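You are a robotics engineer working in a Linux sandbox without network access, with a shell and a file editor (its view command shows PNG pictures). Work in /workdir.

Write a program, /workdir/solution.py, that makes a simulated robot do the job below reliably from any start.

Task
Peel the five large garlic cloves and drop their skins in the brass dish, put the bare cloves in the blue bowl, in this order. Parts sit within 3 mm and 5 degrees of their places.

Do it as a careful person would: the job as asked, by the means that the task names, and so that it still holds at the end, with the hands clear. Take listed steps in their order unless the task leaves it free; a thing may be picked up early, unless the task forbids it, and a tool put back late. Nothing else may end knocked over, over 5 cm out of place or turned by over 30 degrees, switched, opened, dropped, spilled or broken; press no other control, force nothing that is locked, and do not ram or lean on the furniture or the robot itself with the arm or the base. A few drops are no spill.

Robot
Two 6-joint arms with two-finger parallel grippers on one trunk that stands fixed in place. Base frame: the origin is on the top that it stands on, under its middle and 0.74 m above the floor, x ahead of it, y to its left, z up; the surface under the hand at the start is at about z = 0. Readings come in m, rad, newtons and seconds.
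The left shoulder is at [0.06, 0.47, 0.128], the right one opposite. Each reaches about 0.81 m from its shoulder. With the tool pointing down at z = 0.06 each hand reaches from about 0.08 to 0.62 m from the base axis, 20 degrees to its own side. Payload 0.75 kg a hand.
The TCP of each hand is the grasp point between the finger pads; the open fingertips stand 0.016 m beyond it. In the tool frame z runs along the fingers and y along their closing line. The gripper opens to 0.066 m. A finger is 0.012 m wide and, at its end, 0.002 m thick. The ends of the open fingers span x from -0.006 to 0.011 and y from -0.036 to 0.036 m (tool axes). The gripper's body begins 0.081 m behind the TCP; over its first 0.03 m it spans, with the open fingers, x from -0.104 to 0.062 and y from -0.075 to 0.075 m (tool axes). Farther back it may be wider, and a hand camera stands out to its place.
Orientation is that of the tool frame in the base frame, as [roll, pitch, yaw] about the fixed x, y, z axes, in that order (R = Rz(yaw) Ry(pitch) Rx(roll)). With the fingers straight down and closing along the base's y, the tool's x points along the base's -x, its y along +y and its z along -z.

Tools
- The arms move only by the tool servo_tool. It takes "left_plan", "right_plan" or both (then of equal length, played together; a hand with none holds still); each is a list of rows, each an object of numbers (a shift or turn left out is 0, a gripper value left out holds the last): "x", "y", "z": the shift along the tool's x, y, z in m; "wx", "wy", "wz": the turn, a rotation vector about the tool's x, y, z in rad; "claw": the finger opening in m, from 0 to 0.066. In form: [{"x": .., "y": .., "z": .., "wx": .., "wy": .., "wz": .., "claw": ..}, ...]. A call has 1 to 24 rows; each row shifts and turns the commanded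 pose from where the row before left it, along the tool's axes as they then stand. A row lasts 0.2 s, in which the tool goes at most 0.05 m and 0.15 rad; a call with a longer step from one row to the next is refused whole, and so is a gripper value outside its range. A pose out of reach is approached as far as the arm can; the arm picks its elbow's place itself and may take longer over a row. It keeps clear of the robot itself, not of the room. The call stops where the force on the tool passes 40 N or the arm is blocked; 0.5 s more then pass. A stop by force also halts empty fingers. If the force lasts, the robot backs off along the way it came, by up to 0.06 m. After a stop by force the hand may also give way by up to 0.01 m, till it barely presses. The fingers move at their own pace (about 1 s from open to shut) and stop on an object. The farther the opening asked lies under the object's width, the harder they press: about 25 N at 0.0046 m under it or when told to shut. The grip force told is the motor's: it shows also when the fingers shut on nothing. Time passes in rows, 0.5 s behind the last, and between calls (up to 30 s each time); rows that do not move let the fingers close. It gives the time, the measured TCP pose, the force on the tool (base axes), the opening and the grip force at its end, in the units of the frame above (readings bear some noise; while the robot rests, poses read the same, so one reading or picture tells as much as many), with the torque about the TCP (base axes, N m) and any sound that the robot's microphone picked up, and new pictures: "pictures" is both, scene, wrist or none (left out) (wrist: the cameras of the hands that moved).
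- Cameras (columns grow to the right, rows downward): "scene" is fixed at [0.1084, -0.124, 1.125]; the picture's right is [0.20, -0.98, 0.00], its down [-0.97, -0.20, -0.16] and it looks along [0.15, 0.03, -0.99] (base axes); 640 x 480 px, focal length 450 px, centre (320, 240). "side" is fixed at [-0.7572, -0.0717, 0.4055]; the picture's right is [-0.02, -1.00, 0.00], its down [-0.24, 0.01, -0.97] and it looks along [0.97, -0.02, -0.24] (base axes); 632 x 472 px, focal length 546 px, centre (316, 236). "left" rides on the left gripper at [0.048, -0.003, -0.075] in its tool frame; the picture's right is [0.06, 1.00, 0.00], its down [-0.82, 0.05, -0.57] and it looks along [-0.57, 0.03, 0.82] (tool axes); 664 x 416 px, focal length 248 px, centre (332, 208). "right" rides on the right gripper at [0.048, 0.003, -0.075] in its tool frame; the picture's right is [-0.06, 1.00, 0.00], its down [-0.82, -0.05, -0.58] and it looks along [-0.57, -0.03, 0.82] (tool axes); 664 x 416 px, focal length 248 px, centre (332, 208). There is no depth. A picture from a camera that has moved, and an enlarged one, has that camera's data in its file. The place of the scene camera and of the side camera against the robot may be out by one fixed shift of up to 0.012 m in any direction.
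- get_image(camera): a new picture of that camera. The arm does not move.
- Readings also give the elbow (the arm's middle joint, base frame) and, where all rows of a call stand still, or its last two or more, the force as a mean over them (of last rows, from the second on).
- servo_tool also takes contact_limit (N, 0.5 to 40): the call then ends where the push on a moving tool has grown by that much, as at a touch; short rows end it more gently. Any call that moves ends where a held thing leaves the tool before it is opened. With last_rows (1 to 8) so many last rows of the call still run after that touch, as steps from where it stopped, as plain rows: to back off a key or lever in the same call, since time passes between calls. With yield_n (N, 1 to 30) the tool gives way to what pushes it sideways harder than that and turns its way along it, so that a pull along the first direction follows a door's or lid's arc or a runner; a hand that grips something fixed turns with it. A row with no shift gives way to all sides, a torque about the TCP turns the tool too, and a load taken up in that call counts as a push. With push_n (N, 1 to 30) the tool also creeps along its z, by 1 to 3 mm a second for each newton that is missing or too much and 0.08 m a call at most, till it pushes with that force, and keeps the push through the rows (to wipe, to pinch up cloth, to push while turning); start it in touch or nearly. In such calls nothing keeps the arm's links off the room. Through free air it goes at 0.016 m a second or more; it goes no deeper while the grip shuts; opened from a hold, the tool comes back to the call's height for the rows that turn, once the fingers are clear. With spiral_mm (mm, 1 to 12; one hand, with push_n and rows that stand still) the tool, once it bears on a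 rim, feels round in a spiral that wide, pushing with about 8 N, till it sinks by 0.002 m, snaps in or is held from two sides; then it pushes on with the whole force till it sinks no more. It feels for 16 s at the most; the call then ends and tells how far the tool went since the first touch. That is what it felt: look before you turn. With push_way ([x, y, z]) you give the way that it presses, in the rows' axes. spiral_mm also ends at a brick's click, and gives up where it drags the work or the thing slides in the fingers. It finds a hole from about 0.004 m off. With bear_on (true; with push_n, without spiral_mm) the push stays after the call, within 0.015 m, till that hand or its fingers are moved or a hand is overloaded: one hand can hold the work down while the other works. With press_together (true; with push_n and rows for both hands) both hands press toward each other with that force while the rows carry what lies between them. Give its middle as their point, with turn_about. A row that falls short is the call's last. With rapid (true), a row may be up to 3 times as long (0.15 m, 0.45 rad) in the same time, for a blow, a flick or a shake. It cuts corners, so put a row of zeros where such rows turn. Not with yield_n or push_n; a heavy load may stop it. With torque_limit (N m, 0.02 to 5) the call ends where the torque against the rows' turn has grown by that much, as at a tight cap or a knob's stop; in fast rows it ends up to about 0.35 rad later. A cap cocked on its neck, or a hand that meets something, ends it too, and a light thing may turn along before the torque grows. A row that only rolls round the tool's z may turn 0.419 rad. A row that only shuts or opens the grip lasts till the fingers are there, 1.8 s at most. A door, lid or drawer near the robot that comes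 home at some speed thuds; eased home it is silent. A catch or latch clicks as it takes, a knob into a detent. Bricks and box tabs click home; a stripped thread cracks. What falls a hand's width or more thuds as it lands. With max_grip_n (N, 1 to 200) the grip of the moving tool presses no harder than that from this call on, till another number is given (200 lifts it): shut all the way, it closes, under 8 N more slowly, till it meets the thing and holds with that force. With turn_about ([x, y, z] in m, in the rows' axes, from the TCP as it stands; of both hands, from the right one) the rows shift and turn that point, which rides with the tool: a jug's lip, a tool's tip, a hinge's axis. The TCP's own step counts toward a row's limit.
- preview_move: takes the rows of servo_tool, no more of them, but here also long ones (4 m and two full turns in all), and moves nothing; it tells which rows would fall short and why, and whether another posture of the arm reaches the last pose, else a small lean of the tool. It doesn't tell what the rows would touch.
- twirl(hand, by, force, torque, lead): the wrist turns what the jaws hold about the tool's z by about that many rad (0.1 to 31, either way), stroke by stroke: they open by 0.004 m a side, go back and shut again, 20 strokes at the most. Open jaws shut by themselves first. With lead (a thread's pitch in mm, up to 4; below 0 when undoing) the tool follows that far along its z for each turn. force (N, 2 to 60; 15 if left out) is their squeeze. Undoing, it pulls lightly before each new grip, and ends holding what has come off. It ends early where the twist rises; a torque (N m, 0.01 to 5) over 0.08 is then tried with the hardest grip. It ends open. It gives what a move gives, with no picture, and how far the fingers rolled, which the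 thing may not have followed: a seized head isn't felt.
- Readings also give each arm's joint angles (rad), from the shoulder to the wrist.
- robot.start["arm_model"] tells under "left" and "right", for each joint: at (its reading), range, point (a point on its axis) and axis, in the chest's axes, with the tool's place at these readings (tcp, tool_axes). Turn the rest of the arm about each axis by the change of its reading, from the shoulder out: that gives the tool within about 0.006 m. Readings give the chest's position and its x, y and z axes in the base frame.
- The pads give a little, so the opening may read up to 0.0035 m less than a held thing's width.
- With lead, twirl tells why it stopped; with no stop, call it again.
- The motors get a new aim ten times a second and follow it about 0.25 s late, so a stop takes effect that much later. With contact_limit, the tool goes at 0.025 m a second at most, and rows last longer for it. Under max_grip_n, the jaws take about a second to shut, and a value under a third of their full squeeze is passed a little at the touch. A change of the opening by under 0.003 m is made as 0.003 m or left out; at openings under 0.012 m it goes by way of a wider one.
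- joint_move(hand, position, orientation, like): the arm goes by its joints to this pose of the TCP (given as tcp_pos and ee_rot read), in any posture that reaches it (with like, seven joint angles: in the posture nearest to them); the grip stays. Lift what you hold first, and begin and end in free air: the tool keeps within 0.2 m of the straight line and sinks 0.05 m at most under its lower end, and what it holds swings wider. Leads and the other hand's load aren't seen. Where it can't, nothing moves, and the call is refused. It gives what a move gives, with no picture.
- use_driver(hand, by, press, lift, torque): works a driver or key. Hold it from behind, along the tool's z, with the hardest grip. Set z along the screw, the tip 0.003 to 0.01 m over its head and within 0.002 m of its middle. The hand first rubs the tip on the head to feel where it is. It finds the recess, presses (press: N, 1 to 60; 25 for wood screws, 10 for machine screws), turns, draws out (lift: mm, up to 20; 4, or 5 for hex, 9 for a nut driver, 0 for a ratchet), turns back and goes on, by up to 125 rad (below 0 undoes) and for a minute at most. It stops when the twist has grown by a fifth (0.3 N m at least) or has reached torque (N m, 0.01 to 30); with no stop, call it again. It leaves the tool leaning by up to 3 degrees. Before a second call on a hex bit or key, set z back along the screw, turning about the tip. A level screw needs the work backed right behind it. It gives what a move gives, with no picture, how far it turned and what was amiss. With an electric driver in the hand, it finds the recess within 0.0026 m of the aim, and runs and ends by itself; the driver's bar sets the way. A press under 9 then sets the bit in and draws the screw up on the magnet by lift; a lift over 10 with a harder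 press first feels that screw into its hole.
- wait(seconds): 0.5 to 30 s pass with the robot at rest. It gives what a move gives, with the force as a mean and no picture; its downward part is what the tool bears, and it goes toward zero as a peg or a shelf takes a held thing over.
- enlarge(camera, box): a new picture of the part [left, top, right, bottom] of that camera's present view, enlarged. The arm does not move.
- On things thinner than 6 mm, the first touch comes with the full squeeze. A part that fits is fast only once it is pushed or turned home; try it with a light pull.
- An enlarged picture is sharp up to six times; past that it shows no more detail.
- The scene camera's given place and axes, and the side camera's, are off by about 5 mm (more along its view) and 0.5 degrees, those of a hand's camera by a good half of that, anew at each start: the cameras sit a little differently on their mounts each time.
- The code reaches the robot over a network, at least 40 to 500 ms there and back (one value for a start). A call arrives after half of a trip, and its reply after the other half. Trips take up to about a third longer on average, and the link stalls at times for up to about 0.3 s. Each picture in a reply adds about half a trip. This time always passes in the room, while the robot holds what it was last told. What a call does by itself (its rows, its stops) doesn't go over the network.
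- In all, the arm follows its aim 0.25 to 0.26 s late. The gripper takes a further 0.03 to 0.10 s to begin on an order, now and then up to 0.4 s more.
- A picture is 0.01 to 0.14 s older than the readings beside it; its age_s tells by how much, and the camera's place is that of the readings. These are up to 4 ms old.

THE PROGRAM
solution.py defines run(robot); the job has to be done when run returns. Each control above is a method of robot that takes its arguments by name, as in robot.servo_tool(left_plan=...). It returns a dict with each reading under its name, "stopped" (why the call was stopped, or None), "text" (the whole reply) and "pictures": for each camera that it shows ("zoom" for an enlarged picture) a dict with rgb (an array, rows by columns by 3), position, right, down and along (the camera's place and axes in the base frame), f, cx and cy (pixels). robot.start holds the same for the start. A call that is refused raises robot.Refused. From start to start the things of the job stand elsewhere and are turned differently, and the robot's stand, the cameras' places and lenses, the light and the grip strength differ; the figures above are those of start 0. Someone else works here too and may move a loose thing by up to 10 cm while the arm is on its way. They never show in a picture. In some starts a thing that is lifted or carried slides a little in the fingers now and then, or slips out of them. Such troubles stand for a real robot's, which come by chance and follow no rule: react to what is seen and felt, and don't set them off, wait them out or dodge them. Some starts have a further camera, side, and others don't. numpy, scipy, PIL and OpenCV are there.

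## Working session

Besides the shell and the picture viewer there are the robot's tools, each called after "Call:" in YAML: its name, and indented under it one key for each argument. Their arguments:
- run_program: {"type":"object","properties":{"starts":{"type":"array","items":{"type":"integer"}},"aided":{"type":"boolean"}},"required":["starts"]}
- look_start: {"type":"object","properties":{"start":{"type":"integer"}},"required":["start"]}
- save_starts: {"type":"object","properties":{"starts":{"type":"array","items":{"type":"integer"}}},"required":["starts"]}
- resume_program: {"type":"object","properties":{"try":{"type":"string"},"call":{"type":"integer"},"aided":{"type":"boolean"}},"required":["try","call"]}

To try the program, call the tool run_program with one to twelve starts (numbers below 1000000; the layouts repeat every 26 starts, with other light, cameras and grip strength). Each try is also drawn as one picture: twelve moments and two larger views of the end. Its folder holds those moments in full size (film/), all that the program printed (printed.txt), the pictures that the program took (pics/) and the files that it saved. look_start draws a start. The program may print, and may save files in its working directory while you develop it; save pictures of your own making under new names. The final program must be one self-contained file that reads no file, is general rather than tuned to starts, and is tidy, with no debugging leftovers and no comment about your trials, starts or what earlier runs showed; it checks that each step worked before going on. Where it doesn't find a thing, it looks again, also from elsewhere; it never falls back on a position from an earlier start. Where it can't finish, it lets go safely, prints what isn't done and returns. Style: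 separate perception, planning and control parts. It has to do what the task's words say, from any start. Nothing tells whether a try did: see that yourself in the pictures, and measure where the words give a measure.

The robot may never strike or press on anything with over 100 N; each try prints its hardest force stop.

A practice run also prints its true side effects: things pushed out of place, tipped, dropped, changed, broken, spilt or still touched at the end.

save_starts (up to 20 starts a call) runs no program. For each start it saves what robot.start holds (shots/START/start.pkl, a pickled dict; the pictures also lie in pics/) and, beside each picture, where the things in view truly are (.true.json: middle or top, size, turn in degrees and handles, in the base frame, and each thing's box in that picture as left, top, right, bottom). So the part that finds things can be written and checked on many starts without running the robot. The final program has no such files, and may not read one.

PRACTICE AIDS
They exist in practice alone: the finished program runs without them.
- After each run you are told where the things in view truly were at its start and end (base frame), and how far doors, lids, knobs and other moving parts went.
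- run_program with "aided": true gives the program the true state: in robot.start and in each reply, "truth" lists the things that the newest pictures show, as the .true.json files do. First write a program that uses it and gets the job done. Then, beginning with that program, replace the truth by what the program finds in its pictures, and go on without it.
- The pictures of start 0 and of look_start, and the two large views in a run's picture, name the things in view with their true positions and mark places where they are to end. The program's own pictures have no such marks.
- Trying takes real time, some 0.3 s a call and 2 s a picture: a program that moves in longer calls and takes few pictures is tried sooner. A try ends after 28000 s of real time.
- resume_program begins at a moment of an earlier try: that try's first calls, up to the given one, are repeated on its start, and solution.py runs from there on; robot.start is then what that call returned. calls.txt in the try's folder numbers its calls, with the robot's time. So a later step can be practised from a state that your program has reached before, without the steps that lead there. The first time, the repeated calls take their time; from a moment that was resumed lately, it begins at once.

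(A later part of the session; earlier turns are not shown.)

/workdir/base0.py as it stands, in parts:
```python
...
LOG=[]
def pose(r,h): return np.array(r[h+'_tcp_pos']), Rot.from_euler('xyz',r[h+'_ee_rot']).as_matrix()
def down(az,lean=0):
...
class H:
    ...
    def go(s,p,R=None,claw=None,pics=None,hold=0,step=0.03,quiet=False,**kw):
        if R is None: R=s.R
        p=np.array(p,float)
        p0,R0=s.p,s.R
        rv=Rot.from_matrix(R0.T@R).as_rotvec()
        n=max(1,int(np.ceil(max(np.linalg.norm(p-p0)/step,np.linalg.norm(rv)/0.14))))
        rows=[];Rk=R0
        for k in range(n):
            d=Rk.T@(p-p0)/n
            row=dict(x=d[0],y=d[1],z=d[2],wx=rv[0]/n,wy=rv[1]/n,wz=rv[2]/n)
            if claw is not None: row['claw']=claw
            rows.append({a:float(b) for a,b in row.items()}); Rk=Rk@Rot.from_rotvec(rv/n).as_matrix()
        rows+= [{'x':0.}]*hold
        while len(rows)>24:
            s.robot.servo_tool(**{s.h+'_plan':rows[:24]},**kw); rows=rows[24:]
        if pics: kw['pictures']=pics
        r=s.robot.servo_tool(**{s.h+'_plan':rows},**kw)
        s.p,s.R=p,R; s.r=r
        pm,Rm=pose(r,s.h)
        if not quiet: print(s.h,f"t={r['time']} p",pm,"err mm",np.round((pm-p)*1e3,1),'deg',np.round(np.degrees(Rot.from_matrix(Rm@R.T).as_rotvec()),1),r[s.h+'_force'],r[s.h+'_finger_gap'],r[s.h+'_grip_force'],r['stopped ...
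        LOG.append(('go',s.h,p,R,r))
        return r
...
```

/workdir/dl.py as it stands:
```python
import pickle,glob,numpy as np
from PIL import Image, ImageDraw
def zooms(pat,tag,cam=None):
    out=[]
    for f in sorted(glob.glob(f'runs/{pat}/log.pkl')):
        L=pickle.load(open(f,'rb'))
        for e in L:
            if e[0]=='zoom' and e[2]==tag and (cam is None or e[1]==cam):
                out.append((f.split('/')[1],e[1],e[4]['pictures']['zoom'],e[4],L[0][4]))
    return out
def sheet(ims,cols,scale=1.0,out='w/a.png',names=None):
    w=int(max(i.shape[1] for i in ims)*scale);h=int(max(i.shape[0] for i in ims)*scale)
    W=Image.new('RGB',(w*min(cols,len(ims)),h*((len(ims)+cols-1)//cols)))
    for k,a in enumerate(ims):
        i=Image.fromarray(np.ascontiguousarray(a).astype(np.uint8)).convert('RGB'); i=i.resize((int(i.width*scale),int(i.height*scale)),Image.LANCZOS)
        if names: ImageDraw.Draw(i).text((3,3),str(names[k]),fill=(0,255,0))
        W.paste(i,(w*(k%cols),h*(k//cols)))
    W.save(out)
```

View /workdir/w/a.png

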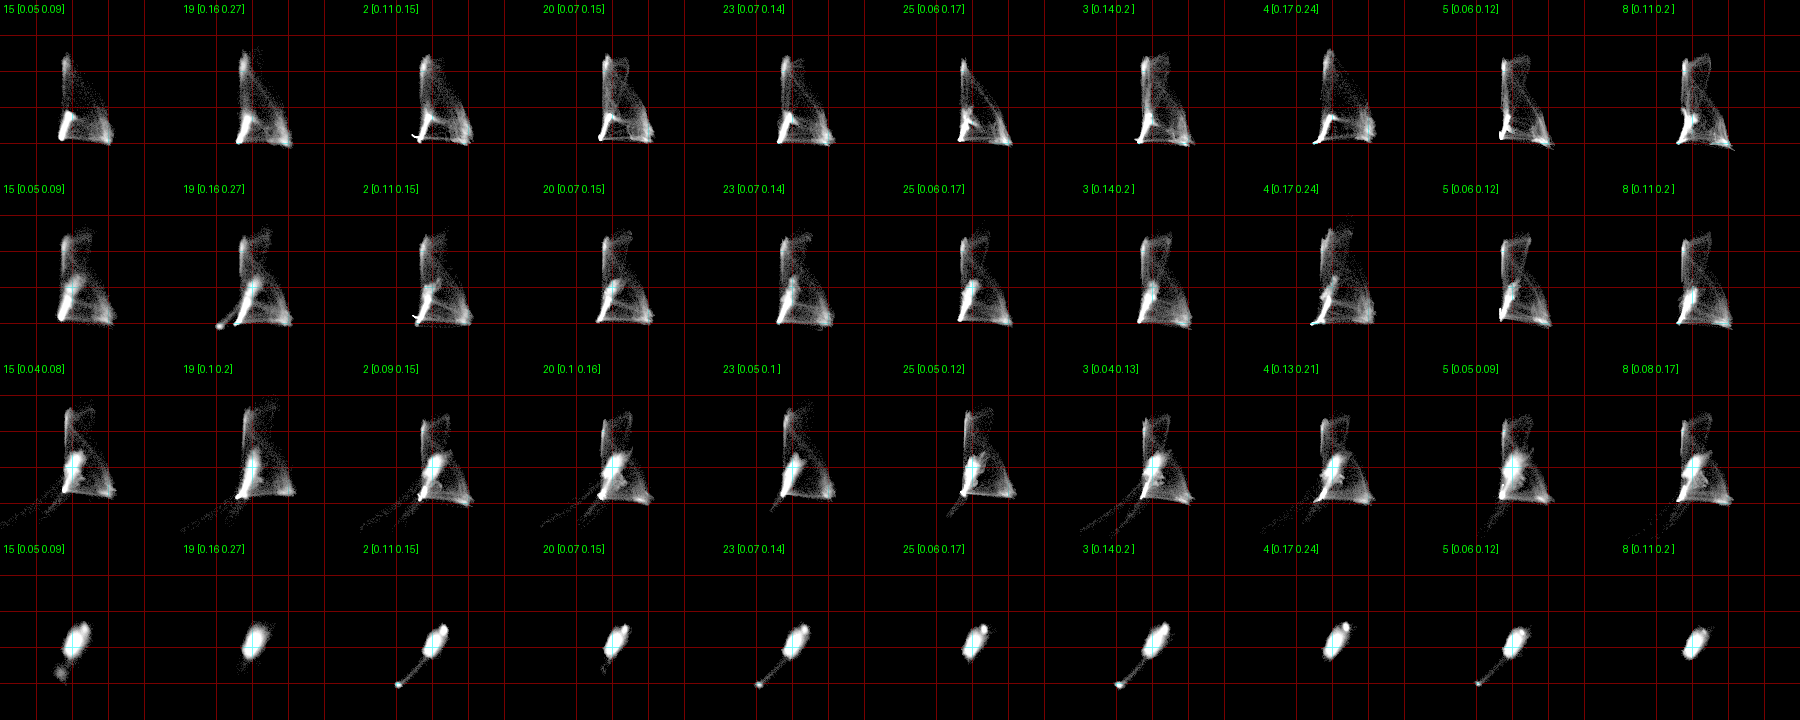

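```bash
cd /workdir; cat > vis0.py <<'EOF'
import numpy as np, cv2
from scipy import ndimage as ndi
from scipy.spatial.transform import Rotation as Rot
def chroma(rgb,sig=1.0):
    b=cv2.GaussianBlur(rgb.astype(np.float32),(0,0),sig)
    l=np.log(b+6)
    return np.dstack([l[...,0]-l[...,1], l[...,1]-l[...,2], b.mean(2)])
def proj(p, X):
    d=np.array(X)-p['position']; z=d@p['along']
    return np.stack([p['cx']+p['f']*(d@p['right'])/z, p['cy']+p['f']*(d@p['down'])/z],-1)
def white(p,name):
    c=chroma(p['rgb'])
    if name in('left','right'): v=c[20:140,220:440].reshape(-1,3)
    else:
        g=np.array([[x,y,0] for x in np.arange(0.0,0.55,0.01) for y in np.arange(-0.35,0.35,0.01)])
        u=proj(p,g).round().astype(int); ok=(u[:,0]>=0)&(u[:,0]<c.shape[1])&(u[:,1]>=0)&(u[:,1]<c.shape[0]); v=c[u[ok,1],u[ok,0]]
    return np.median(v,0)
def masks(rgb,w):
    c=chroma(rgb,1.2); rg=c[...,0]-w[0]; gb=c[...,1]-w[1]; lit=c[...,2]>0.42*w[2]
    pink=(rg-0.4*gb>0.125)&lit&(rg>0.05)
    flesh=(gb-1.0*rg>0.11)&(gb>0.08)&lit&(gb<0.45)
    return pink,flesh,~lit
def outline(rgb,m,dark,n=140):
    cs,_=cv2.findContours(m.astype(np.uint8),cv2.RETR_EXTERNAL,cv2.CHAIN_APPROX_NONE)
    c=max(cs,key=len)[:,0].astype(float)
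    c=ndi.gaussian_filter1d(c,1.5,axis=0,mode='wrap')
    t=np.roll(c,-3,0)-np.roll(c,3,0); t/=np.linalg.norm(t,axis=1)[:,None]+1e-9
    nr=np.c_[-t[:,1],t[:,0]]
    k=np.linspace(0,len(c),min(n,len(c)),endpoint=False).astype(int); c=c[k];nr=nr[k]
    ts=np.arange(-3,4.01,0.5)
    P=c[:,None]+ts[None,:,None]*nr[:,None]
    im=cv2.GaussianBlur(rgb.astype(np.float32),(0,0),0.8)
    S=cv2.remap(im,P[...,0].astype(np.float32),P[...,1].astype(np.float32),cv2.INTER_LINEAR,borderMode=cv2.BORDER_REPLICATE)
    d=S[:,2:]-S[:,:-2]; dm=d.mean(2,keepdims=True)
    g=(dm[...,0]**2+9*((d-dm)**2).sum(2))
    w=g**2; off=(w*ts[1:-1]).sum(1)/(w.sum(1)+1e-9)
    q=c+off[:,None]*nr
    o=(c+4*nr).round().astype(int); h,wd=m.shape
    ok=(o[:,0]>0)&(o[:,0]<wd-1)&(o[:,1]>0)&(o[:,1]<h-1)
    ok[ok]&=~dark[o[ok,1],o[ok,0]]
    return q[ok]+0.5
def hull_dist(q,V):
    H=cv2.convexHull(V.astype(np.float32),returnPoints=False)[:,0]; H=V[H]
    e=np.roll(H,-1,0)-H; n=np.c_[e[:,1],-e[:,0]]; n/=np.linalg.norm(n,axis=1)[:,None]+1e-12
    return (q@n.T-(n*H).sum(1)).max(1)
EOF
cat > fitshape.py <<'EOF'
from dl import *; from vis0 import *
from scipy.optimize import least_squares
from scipy.sparse import lil_matrix
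import time
TH=np.arange(20)*2*np.pi/20
# rings: s (fixed), R, y, z ; mm, origin at truth centre of clove, x along tail, z up
S=np.array([-18,-16.5,-14,-9,-3.0, -3.0,1,6,10, 15,19., 19,34.5])
R0=np.array([4,6.5,8,9.3,9.5, 10.2,10,8.5,6.3, 3.8,1.6, 2.6,2.0])
parts=[range(0,5),range(5,9),range(8,11),range(11,13)]
def model(x):
    n=len(S); R=x[:n];y=x[n:2*n];z=x[2*n:3*n]; f=x[3*n:3*n+6]; ft=x[3*n+6:3*n+14]; ds=x[3*n+14:]
    s=S.copy(); s[0:3]+=ds[0]; s[4:6]+=ds[1]; s[10:12]+=ds[2]; s[12]+=ds[3]
    g=lambda f:1+sum(f[2*k]*np.cos((k+2)*TH)+f[2*k+1]*np.sin((k+2)*TH) for k in range(len(f)//2))
    G=np.array([g(f)]*11+[g(ft[:4]),g(ft[4:])])
    r=R[:,None]*G
    u=r*np.cos(TH); v=r*np.sin(TH); tl=np.radians(8.5)
    return np.stack([s[:,None]+u*np.sin(tl), y[:,None]+v, z[:,None]+u*np.cos(tl)],-1)*1e-3
x0=np.r_[R0,0*S,-S*0.15,np.zeros(6),np.zeros(8),np.zeros(4)]
def dist(q,U): return np.min([hull_dist(q,U[list(p)].reshape(-1,2)) for p in parts],0)
if __name__=='__main__':
  obs=[];pics=[];cloves=[];ims=[]
  for st in sorted(glob.glob('runs/006*')):
    st=st[5:]
    Z=zooms(st,'plate')+zooms(st,'hover')+zooms(st,'near')
    cl=[t for t in Z[0][4]['truth'] if t['name']=='large garlic clove']; c0=len(cloves)
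    cloves+=[(np.array(t['centre']),np.radians(t['yaw']-90)) for t in cl]
    for a in Z:
        p=a[2]; w=white(a[4]['pictures'][a[1]],a[1]); pink,flesh,dark=masks(p['rgb'],w)
        m=ndi.binary_fill_holes(cv2.morphologyEx((pink|flesh).astype(np.uint8),cv2.MORPH_CLOSE,np.ones((5,5))))
        m=cv2.morphologyEx(m.astype(np.uint8),cv2.MORPH_OPEN,np.ones((3,3)))
        lab,n=ndi.label(m); B=[]
        for i in range(1,n+1):
            k=lab==i
            if (k&pink).sum()>300 and (k&flesh).sum()>150: B.append(k)
        if not B: continue
        cen=np.array([ndi.center_of_mass(k)[::-1] for k in B]); U=proj(p,np.array([c[0] for c in cloves[c0:]]))
        best=min(((np.minimum(np.linalg.norm(cen[:,None]-U[None]-sh,axis=2).min(1),60).sum()+0.2*np.linalg.norm(sh),tuple(sh)) for sh in (cen[:,None]-U[None]).reshape(-1,2)))
        sh=np.array(best[1]); im=p['rgb'].copy()
        for k,c in zip(B,cen):
            d=np.linalg.norm(U+sh-c,axis=1); j=d.argmin()
            if d[j]>50: continue
            q=outline(p['rgb'],k,dark,100)
            if len(q)>50: obs.append((len(pics),c0+j,q))
        z=(cloves[c0][0]-p['position'])@p['along']
        pics.append((p,a[1],np.array([sh[0]*z/p['f'],sh[1]*z/p['f'],0])))
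  pickle.dump((obs,pics,cloves),open('w/obs.pkl','wb'))
  ns=len(x0);npi=len(pics);nc=len(cloves); print(len(obs),npi)
  def silhouette(X,M,o):
    p,name,sh=pics[o[0]]; c,az=cloves[o[1]]; dp=X[ns+6*o[0]:ns+6*o[0]+6]; dc=X[ns+6*npi+3*o[1]:][:3]
    a=az+dc[2]*0.01; Rz=np.array([[np.cos(a),-np.sin(a),0],[np.sin(a),np.cos(a),0],[0,0,1]])
    W=M@Rz.T+c+np.r_[dc[:2]*1e-3,0]; C=np.array([p['right'],p['down'],p['along']]).T
    piv=(cloves[o[1]//5*5][0]-p['position'])@C
    V=((W-p['position'])@C-piv)@Rot.from_rotvec(dp[3:]*0.01).as_matrix().T+piv+sh+dp[:3]*1e-3
    return V[...,:2]/V[...,2:]*p['f']+[p['cx'],p['cy']], V[5,0,2]/p['f']*1e3
  pw=np.concatenate([[0.01,0.01,0.05,.5,.5,.5] if n!='left' else [0.01,0.01,0.03,0.05,0.05,0.05] for p,n,s in pics]+[[0.7,0.7,0.5]]*nc)
  def res(X,ws):
    M=model(X[:ns]); out=[]
    for o in obs:
        U,k=silhouette(X,M,o); out.append(dist(o[2],U)*k)
    return np.concatenate(out+[(X[:ns]-x0)*ws,X[ns:]*pw])
  N=sum(len(o[2]) for o in obs); nx=ns+6*npi+3*nc
  J=lil_matrix((N+nx,nx),dtype=int); k=0
  for o in obs:
    n=len(o[2]); J[k:k+n,:ns]=1; J[k:k+n,ns+6*o[0]:ns+6*o[0]+6]=1; J[k:k+n,ns+6*npi+3*o[1]:ns+6*npi+3*o[1]+3]=1; k+=n
  for i in range(nx): J[N+i,i]=1
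  X=np.r_[x0,np.zeros(nx-ns)]
  from scipy.optimize._numdiff import approx_derivative,group_columns
  J=J.tocsr(); G=group_columns(J)
  for it,(ws,fs) in enumerate([(300,5),(300,3),(300,2),(300,1),(100,1),(3,1),(1,.5),(.5,.3),(.3,.2),(.3,.2),(.3,.15),(.3,.15),(.3,.15),(.3,.15),(.3,.15)]):
    r=res(X,ws); A=approx_derivative(lambda x:res(x,ws),X,method='2-point',abs_step=np.r_[np.full(39,.02),np.full(14,.002),np.full(nx-53,.02)],sparsity=(J,G),f0=r)
    w=np.ones(len(r)); w[:N]=1/(1+(r[:N]/fs)**2)
    Hs=(A.T@A.multiply(w[:,None])).toarray(); X=X-np.linalg.solve(Hs+1e-3*np.eye(nx),A.T@(w*r))
    print(it,np.median(abs(r[:N])),np.percentile(abs(r[:N]),90),flush=True)
  np.save('w/shape.npy',X[:ns]); n=len(S)
  np.set_printoptions(precision=2,suppress=True,linewidth=150)
  print(S,X[:n],X[n:2*n],X[2*n:3*n],X[3*n:ns],sep='\n')
  M=model(X[:ns]); ims=[]
  for i in list(range(6))+list(range(30,36)):
    im=pics[i][0]['rgb'].copy()
    for o in obs:
        if o[0]!=i: continue
        U,_=silhouette(X,M,o)
        for p in parts: cv2.polylines(im,[cv2.convexHull(((U[list(p)].reshape(-1,2)-0.5)*16).astype(np.int32))],True,(0,255,255),1,cv2.LINE_AA,4)
        for q in o[2]: im[int(q[1]),int(q[0])]=(255,0,0)
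    ims.append(im)
  sheet(ims[:6],3)
  for i,(p,name,sh) in enumerate(pics):
    if name=='left': print(i,np.round(X[ns+6*i:][:3]+sh*1e3,1),np.round(X[ns+6*i+3:][:3]*.573,1),end=' | ')
EOF
time python3 fitshape.py
```

```text
215 60
0 1.0388300943340427 3.838636830596214
1 0.5306558091290369 1.928213622013835
2 0.3844038006626377 1.255955082225733
3 0.30772525705320314 0.9835428720396484
4 0.2683826864591716 0.8896491662623157
5 0.2434491872433864 0.844952288251281
6 0.1215683922022037 0.455791677612295
7 0.11334599737993489 0.4386123854908745
8 0.09763064394575041 0.41835214949556454
9 0.1188911332601396 0.5053640650263662
10 0.09596085938556967 0.4016008284942648
11 0.09499348211323831 0.3971038956631212
12 0.1095688574845357 0.42233418247238175
13 0.0943357016689399 0.39385435107267475
14 0.11543714271058654 0.5678171600315268
[-18.  -16.5 -14.   -9.   -3.   -3.    1.    6.   10.   15.   19.   19.   34.5]
[3.61 6.4  8.05 9.22 9.48 9.46 9.07 7.43 5.54 3.16 1.46 1.91 1.38]
[ 0.72  0.18  0.16  0.25  0.62  0.6   0.21  0.12  0.03 -0.04 -0.08 -0.34  0.18]
[ 4.4   3.35  2.92  2.17  1.24  1.38  0.45 -0.63 -1.49 -2.59 -3.38 -2.88 -6.03]
[-0.06  0.05  0.07  0.01 -0.   -0.01 -0.15  0.23 -0.01 -0.34 -0.34 -0.19  0.32  0.14  0.48 -0.35 -0.58 -0.9 ]
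2 [-5.6 -3.3 -2.4] [-0.7 -4.7  7.8] | 3 [-3.9 -3.1 -1.7] [-1.3 -5.9  7. ] | 4 [-6.7 -4.4 -1.6] [-0.6 -3.5  8.5] | 5 [-3.3 -3.2 -1.7] [ 1.3 -5.5  7.4] | 8 [16.5 -2.1 -3.9] [0.2 0.5 6.3] | 9 [ 5.6 14.4  5.8] [-3.3 -1.6  4.9] | 10 [ 9.3 -2.8 -7.8] [ 0.1 -2.6  5.9] | 11 [ 4.4 10.6  2. ] [-1.2 -2.   5.5] | 14 [-0.5 -2.2 -6.3] [ 1.3  0.2 -2.7] | 15 [ 3.4  0.3 -4.9] [ 1.1  2.  -1.5] | 16 [ 1.3 -1.  -6.2] [ 1.3 -0.2 -3. ] | 17 [ 2.6  1.9 -4.4] [ 0.3  0.5 -2.3] | 20 [ 3.3 -3.2 -2.2] [ 1.   1.  -0.7] | 21 [3.5 3.9 1.5] [-0.2  1.8 -0.2] | 22 [ 2.1 -2.6 -2.3] [ 2.1  0.4 -0.6] | 23 [2.1 4.  0.9] [ 0.3  1.3 -0.2] | 26 [1.9 2.3 2.2] [ 0.7  1.6 -1.9] | 27 [-1.2 -0.1  0.6] [ 0.7  0.7 -2.5] | 28 [1.4 2.7 1.9] [ 0.9  1.2 -1.8] | 29 [-0.3  0.1  1. ] [ 1.3  0.4 -2.5] | 32 [13.9  8.1  0.9] [-0.1  1.   3.6] | 33 [ 9.1 -7.6 -6.5] [2.7 0.1 2.9] | 34 [ 8.3  5.7 -0.5] [ 0.1 -0.3  3.8] | 35 [ 3.9 -4.  -6.3] [ 1.5 -1.4  3.2] | 38 [ 6.6 -6.8 -4.4] [ 3.3  1.7 -3.4] | 39 [-4.3 -2.7 -2.7] [ 0.2 -0.8 -5. ] | 40 [ 8.7 -3.4 -2.8] [ 3.2  2.3 -3.6] | 41 [ 0.  -2.9 -3.8] [ 0.8 -0.6 -5.5] | 44 [-4.   1.1 -0.3] [-1.2 -0.3  1.2] | 45 [-7.  -3.1 -2.5] [-0.9 -1.5  0.2] | 46 [-4.6 -0.6 -1.1] [ 0.9 -0.5  1.1] | 47 [-5.6 -3.3 -4. ] [-0.5 -2.  -0.1] | 50 [ 3.1  1.  -5.8] [ 0.1 -2.7  3.2] | 51 [-1.  -1.8 -7.3] [ 0.2 -2.6  3.3] | 52 [ 3.3  1.3 -5.7] [ 1.1 -2.5  3.3] | 53 [-0.8 -2.7 -6.4] [ 0.9 -1.   4.1] | 56 [16.3 -3.6 -3.9] [2.  1.  1.9] | 57 [  4.8 -14.9 -10.4] [ 2.5 -2.1 -0.3] | 58 [13.7 -2.1 -2.9] [3.1 0.4 1.3] | 59 [  5.7 -12.9  -7.5] [ 3.4 -2.  -0.1] | 
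real	0m48.794s
user	0m48.338s
sys	0m0.588s
```

View /workdir/w/a.png

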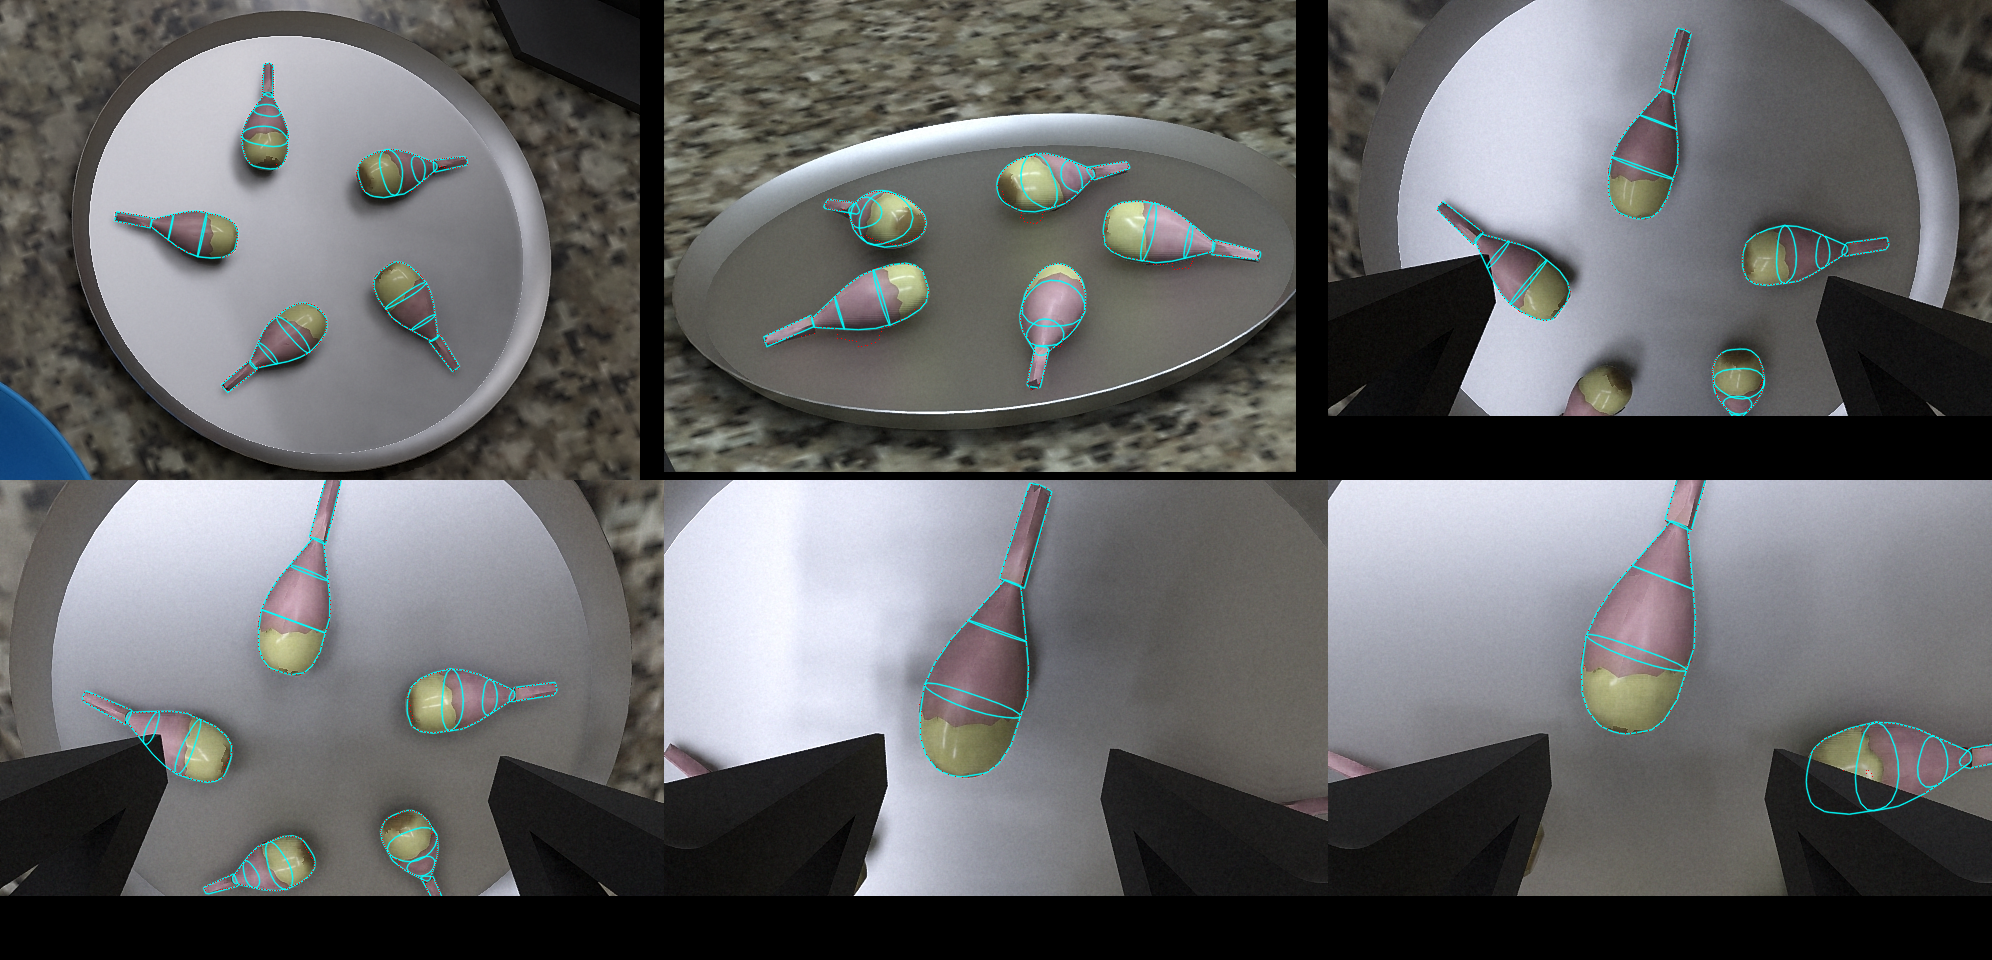

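```bash
cd /workdir; cat > fitfing.py <<'EOF'
from dl import *; from vis0 import *
from scipy.optimize import least_squares
def pose(r,h): return np.array(r[h+'_tcp_pos']), Rot.from_euler('xyz',r[h+'_ee_rot']).as_matrix()
def toolcam(p,r,h):
    P,R=pose(r,h); return dict(p,position=R.T@(p['position']-P),right=R.T@p['right'],down=R.T@p['down'],along=R.T@p['along'])
def poly(x,g,s,L=0.014):
    xa,za,xb,zb,de,t,ox,oy,ix,iy=x
    y=g/2-de
    return np.array([[xa+ox*L,s*(y+t+oy*L),za-L],[xa,s*(y+t),za],[xa,s*y,za],[xb,s*y,zb],[xb-ix*L,s*(y+iy*L),zb-L]])
x0=np.array([0.0085,0.016,-0.002,0.016,0.00035,0.0015,0.17,0.5,0.5,0.05])
def samples(x,g,n=(14,2,8,14)):
    P=[];T=[]
    for s in (-1,1):
        V=poly(x,g,s)
        for k in range(4):
            t=(np.arange(n[k])+0.5)/n[k]; t=0.12+0.76*t
            P.append(V[k]+t[:,None]*(V[k+1]-V[k])); T.append(np.tile((V[k+1]-V[k])*-s,(n[k],1)))
    return np.vstack(P),np.vstack(T)
def look(G,U): return cv2.remap(G,(U[...,0]-.5).astype(np.float32),(U[...,1]-.5).astype(np.float32),cv2.INTER_LINEAR,borderMode=cv2.BORDER_REPLICATE)
def normals(c,P,T):
    U=proj(c,P); t=proj(c,P+0.01*T)-U; t/=np.linalg.norm(t,axis=1)[:,None]; return U,np.c_[t[:,1],-t[:,0]]
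def find(c,g,x):
    G=np.log(cv2.GaussianBlur(c['rgb'].astype(np.float32).mean(2),(0,0),1.0)+8)
    P,T=samples(x,g); U,N=normals(c,P,T); k=c['f']/620
    off=np.zeros(3)
    for span,step,w in ((0.008,0.0007,4*k),(0.001,0.0002,2*k)):
        a=np.arange(-span,span+1e-9,step); D=np.stack(np.meshgrid(a,a,a),-1).reshape(-1,3)+off
        Uo=proj(c,P[None]+D[:,None]); sc=np.clip(look(G,Uo+w*N)-look(G,Uo-w*N),-0.3,0.7).mean(1); off=D[sc.argmax()]
    U=proj(c,P+off); ts=np.arange(-5,5.1,0.5); G=cv2.GaussianBlur(c['rgb'].astype(np.float32).mean(2),(0,0),0.8)
    S=look(G,U[:,None]+ts[None,:,None]*N[:,None]); d=np.maximum(S[:,2:]-S[:,:-2],0)**4
    return off,sc.max(),U+N*((d*ts[1:-1]).sum(1)/(d.sum(1)+1e-9))[:,None]
data=[]
for f in sorted(glob.glob('runs/00[56]*/log.pkl')):
    L=pickle.load(open(f,'rb')); r=L[0][4]
    for e in L:
        if e[0] in('go','start'): r=e[4]
        elif e[1] in('left','right'):
            g=r[e[1]+'_finger_gap']
            if g>0.01: data.append((f+e[1],toolcam(e[4]['pictures']['zoom'],r,e[1]),g))
keys=sorted(set(d[0] for d in data)); x=x0.copy()
for it in range(3):
    F=[find(c,g,x) for k,c,g in data]
    def res(X):
        out=[]
        for (k,c,g),(o,s,Q) in zip(data,F):
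            P,T=samples(X[:10],g); U,N=normals(c,P+X[10+3*keys.index(k):][:3],T); out.append(((Q-U)*N).sum(1)*620/c['f'])
        return np.concatenate(out+[X[10:]*100])
    X=np.r_[x,np.concatenate([[f[0] for d,f in zip(data,F) if d[0]==k][0] for k in keys])]
    s=least_squares(res,X,loss='cauchy',f_scale=0.5,x_scale=np.r_[[1e-3]*6,[.1]*4,[1e-3]*(len(X)-10)],max_nfev=15); x=s.x[:10]
    print(np.round(x,5).tolist(),np.median(abs(s.fun)),np.percentile(abs(s.fun),90))
for k in keys: print(k[5:18],k[-5:],np.round(s.x[10+3*keys.index(k):][:3]*1e3,1),[(np.round(f[0]*1e3,1).tolist(),round(float(f[1]),2)) for d,f in zip(data,F) if d[0]==k][:3])
for k,c,g in data[8:30:6]: print(k[-5:],c['position'].round(4),c['along'].round(4),c['f'])
EOF
time python3 fitfing.py
```

```text
[0.00869, 0.01779, -0.00116, 0.0177, 0.00018, 0.00158, 0.18273, 0.49802, 0.45664, 0.11507] 0.9617157446606569 8.066255495616717
[0.00888, 0.01547, -0.00118, 0.01559, 0.0001, 0.00152, 0.18487, 0.49503, 0.35426, 0.09737] 0.5300318571316033 2.1568866456535067
[0.00888, 0.01548, -0.00118, 0.01558, 9e-05, 0.00149, 0.18542, 0.49543, 0.35087, 0.09607] 0.5325091271919172 2.1455550329998805
005_start1/lo lleft [-5.4 -1.2  1.2] [([-5.0, -1.2, 0.4], 0.68), ([-6.6, -1.5, 3.6], 0.7), ([-5.6, -1.2, 1.5], 0.7)]
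006_start15/l lleft [ 2.2 -0.2  1.2] [([2.5, 0.4, 0.6], 0.61), ([2.2, -0.5, 1.0], 0.7), ([2.0, -0.1, 1.6], 0.7)]
006_start15/l right [-5.   0.3  6. ] [([-4.8, 0.4, 5.9], 0.63)]
006_start19/l lleft [ 2.7 -2.1 -6. ] [([2.5, -2.2, -6.0], 0.63), ([2.5, -2.1, -6.6], 0.68), ([3.0, -1.9, -7.6], 0.7)]
006_start19/l right [-0.7  2.2  2.2] [([-0.6, 2.3, 1.8], 0.48)]
006_start2/lo lleft [ 0.7 -2.1 -3.1] [([0.6, -2.2, -3.0], 0.59), ([0.4, -1.9, -2.6], 0.7), ([0.4, -2.2, -2.4], 0.66)]
006_start2/lo right [-4.6  0.1  1.9] [([-4.5, 0.2, 1.3], 0.68)]
006_start20/l lleft [-1.2 -3.2  0.1] [([-1.2, -3.3, -0.1], 0.64), ([-1.2, -2.9, 0.3], 0.68), ([-1.0, -3.1, -0.6], 0.68)]
006_start20/l right [ 3.6 -0.3 -3.8] [([3.7, -0.3, -4.1], 0.62)]
006_start23/l lleft [-4.9 -2.9  0.8] [([-4.8, -2.9, 0.3], 0.67), ([-4.8, -3.1, 0.6], 0.7), ([-4.5, -2.8, 0.2], 0.67)]
006_start23/l right [ 0.   0.8 -3.6] [([0.0, 0.9, -4.3], 0.6)]
006_start25/l lleft [-1.4  0.9 -2.3] [([-2.0, 0.9, -2.3], 0.67), ([-1.3, 0.9, -2.5], 0.68), ([-1.5, 1.1, -2.0], 0.68)]
006_start25/l right [ 0.4  4.1 -1.4] [([0.4, 4.1, -1.4], 0.62)]
006_start3/lo lleft [-2.1  1.4  1.9] [([-2.0, 1.3, 1.4], 0.56), ([-2.2, 1.6, 1.7], 0.67), ([-2.1, 1.6, 1.2], 0.69)]
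006_start3/lo right [3.1 1.  1.5] [([3.0, 1.1, 1.4], 0.64)]
006_start4/lo lleft [ 2.8 -2.5 -0.3] [([2.7, -2.6, -0.5], 0.66), ([3.1, -2.6, -0.6], 0.7), ([2.2, -2.4, 0.8], 0.66)]
006_start4/lo right [-1.6 -1.8 -1.2] [([-1.5, -1.7, -1.5], 0.43)]
006_start5/lo lleft [ 1.8  0.5 -3.8] [([1.8, 0.4, -3.6], 0.66), ([1.5, 0.6, -4.4], 0.7), ([1.7, 0.6, -3.4], 0.66)]
006_start5/lo right [0.8 3.3 1.3] [([0.9, 3.4, 1.4], 0.58)]
006_start8/lo lleft [4.1 1.6 3.2] [([3.8, 2.3, 3.1], 0.63), ([4.1, 2.0, 2.9], 0.69), ([4.3, 1.6, 2.8], 0.69)]
006_start8/lo right [-0.2 -1.3  0.7] [([-0.1, -1.2, 0.5], 0.66)]
lleft [ 0.0472 -0.0026 -0.0752] [-0.5739  0.0359  0.8181] 496.3
lleft [ 0.0474 -0.0025 -0.0755] [-0.573   0.0336  0.8188] 496.3
lleft [ 0.0475 -0.0026 -0.0753] [-0.5741  0.0341  0.818 ] 496.3
lleft [ 0.0473 -0.0025 -0.0752] [-0.5753  0.0332  0.8172] 496.3
real	0m37.791s
user	0m39.703s
sys	0m1.592s
```

```bash
cd /workdir; cat >> fitfing.py <<'EOF'
ims=[]
for i in (0,2,7,9,11,12):
    k,c,g=data[i]; im=(255*(c['rgb']/255.)**0.6).astype(np.uint8)
    for sg in(-1,1):
        U=proj(c,poly(x,g,sg)+s.x[10+3*keys.index(k):][:3]); cv2.polylines(im,[((U-.5)*16).astype(np.int32)],False,(0,255,255),1,cv2.LINE_AA,4)
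    for q in F[i][2]: cv2.circle(im,(int(q[0]),int(q[1])),1,(255,0,0),-1)
    ims.append(im)
sheet(ims,3)
r=s.fun[:76*len(data)].reshape(len(data),76)
np.set_printoptions(precision=1,suppress=True,linewidth=200)
for g in (0.015,0.04,0.066): print(g,np.median(r[[abs(d[2]-g)<0.002 for d in data]],0))
cs=[]
for i in range(26):
    st=pickle.load(open(f'shots/{i}/start.pkl','rb'))
    cs.append([np.r_[[toolcam(st['pictures'][h],st,h)[k] for k in('position','right','down','along')]].ravel().tolist()+[st['pictures'][h]['f']] for h in('left','right')])
np.set_printoptions(precision=4); print(np.mean(cs,0),np.std(cs,0))
EOF
python3 fitfing.py | tail -12
```

```text
lleft [ 0.0474 -0.0025 -0.0755] [-0.573   0.0336  0.8188] 496.3
lleft [ 0.0475 -0.0026 -0.0753] [-0.5741  0.0341  0.818 ] 496.3
lleft [ 0.0473 -0.0025 -0.0752] [-0.5753  0.0332  0.8172] 496.3
0.015 [ 0.1  0.2  0.2  0.3  0.3  0.3  0.4  0.5  0.5  0.6  0.6  0.7  0.7  0.8  0.7  0.7 -0.2 -0.2 -0.1 -0.  -0.   0.1  0.2  0.2  0.1  0.1  0.1  0.   0.   0.  -0.  -0.  -0.  -0.  -0.1 -0.1 -0.1 -0.1 -1.3
 -1.2 -1.3 -1.2 -1.2 -1.1 -1.1 -1.  -1.  -0.9 -1.  -0.9 -0.9 -0.8  0.1 -0.1  2.   2.   2.   1.9  1.9  1.8  1.9  1.9  1.6  1.6  1.6  1.5  1.6  1.5  1.5  1.5  1.5  1.4  1.4  1.4  1.4  1.3]
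0.04 [-0.1 -0.1 -0.1 -0.1 -0.  -0.  -0.   0.   0.   0.1  0.1  0.1  0.1  0.1  0.2 -0.  -0.5 -0.3 -0.4 -0.1 -0.3 -0.2  0.  -0.1 -0.   0.   0.1  0.1  0.2  0.3  0.1  0.2  0.3  0.2  0.2  0.1  0.1  0.1 -0.1
 -0.  -0.1 -0.  -0.  -0.1 -0.1 -0.1 -0.1 -0.1 -0.1 -0.1 -0.2 -0.2  0.  -0.1  0.3  0.3  0.2  0.2  0.2  0.2  0.1  0.1 -0.2 -0.2 -0.2 -0.2 -0.2 -0.2 -0.3 -0.3 -0.3 -0.4 -0.5 -0.5 -0.5 -0.5]
0.066 [ 0.1 -0.1 -0.  -0.2  0.  -0.2 -0.2 -0.1  0.1 -0.1 -0.2 -0.1  0.  -0.  -0.2 -0.3  0.1  0.   0.   0.1 -0.1  0.   0.1 -0.1  0.  -0.  -0.   0.2  0.1 -0.   0.1  0.1  0.1  0.2  0.1  0.2  0.2  0.2  0.1
  0.1  0.1  0.1  0.1  0.1  0.1  0.1  0.1  0.   0.1  0.   0.  -0.   0.  -0.2 -0.  -0.1 -0.1  0.   0.   0.1  0.  -0.   0.1 -0.  -0.   0.  -0.   0.   0.  -0.   0.   0.  -0.  -0.   0.  -0. ]
[[  0.0474  -0.0026  -0.0751   0.0596   0.9982  -0.      -0.8166   0.0487  -0.5751  -0.5741   0.0343   0.8181 248.2   ]
 [  0.0481   0.0036  -0.076   -0.06     0.9982   0.0002  -0.8167  -0.049   -0.5749  -0.5739  -0.0347   0.8182 248.2   ]] [[0.0003 0.0001 0.0003 0.0011 0.0001 0.001  0.0007 0.0012 0.001  0.001  0.001  0.0007 0.    ]
 [0.0002 0.0002 0.0002 0.001  0.0001 0.0008 0.0007 0.001  0.001  0.001  0.0007 0.0007 0.    ]]
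```

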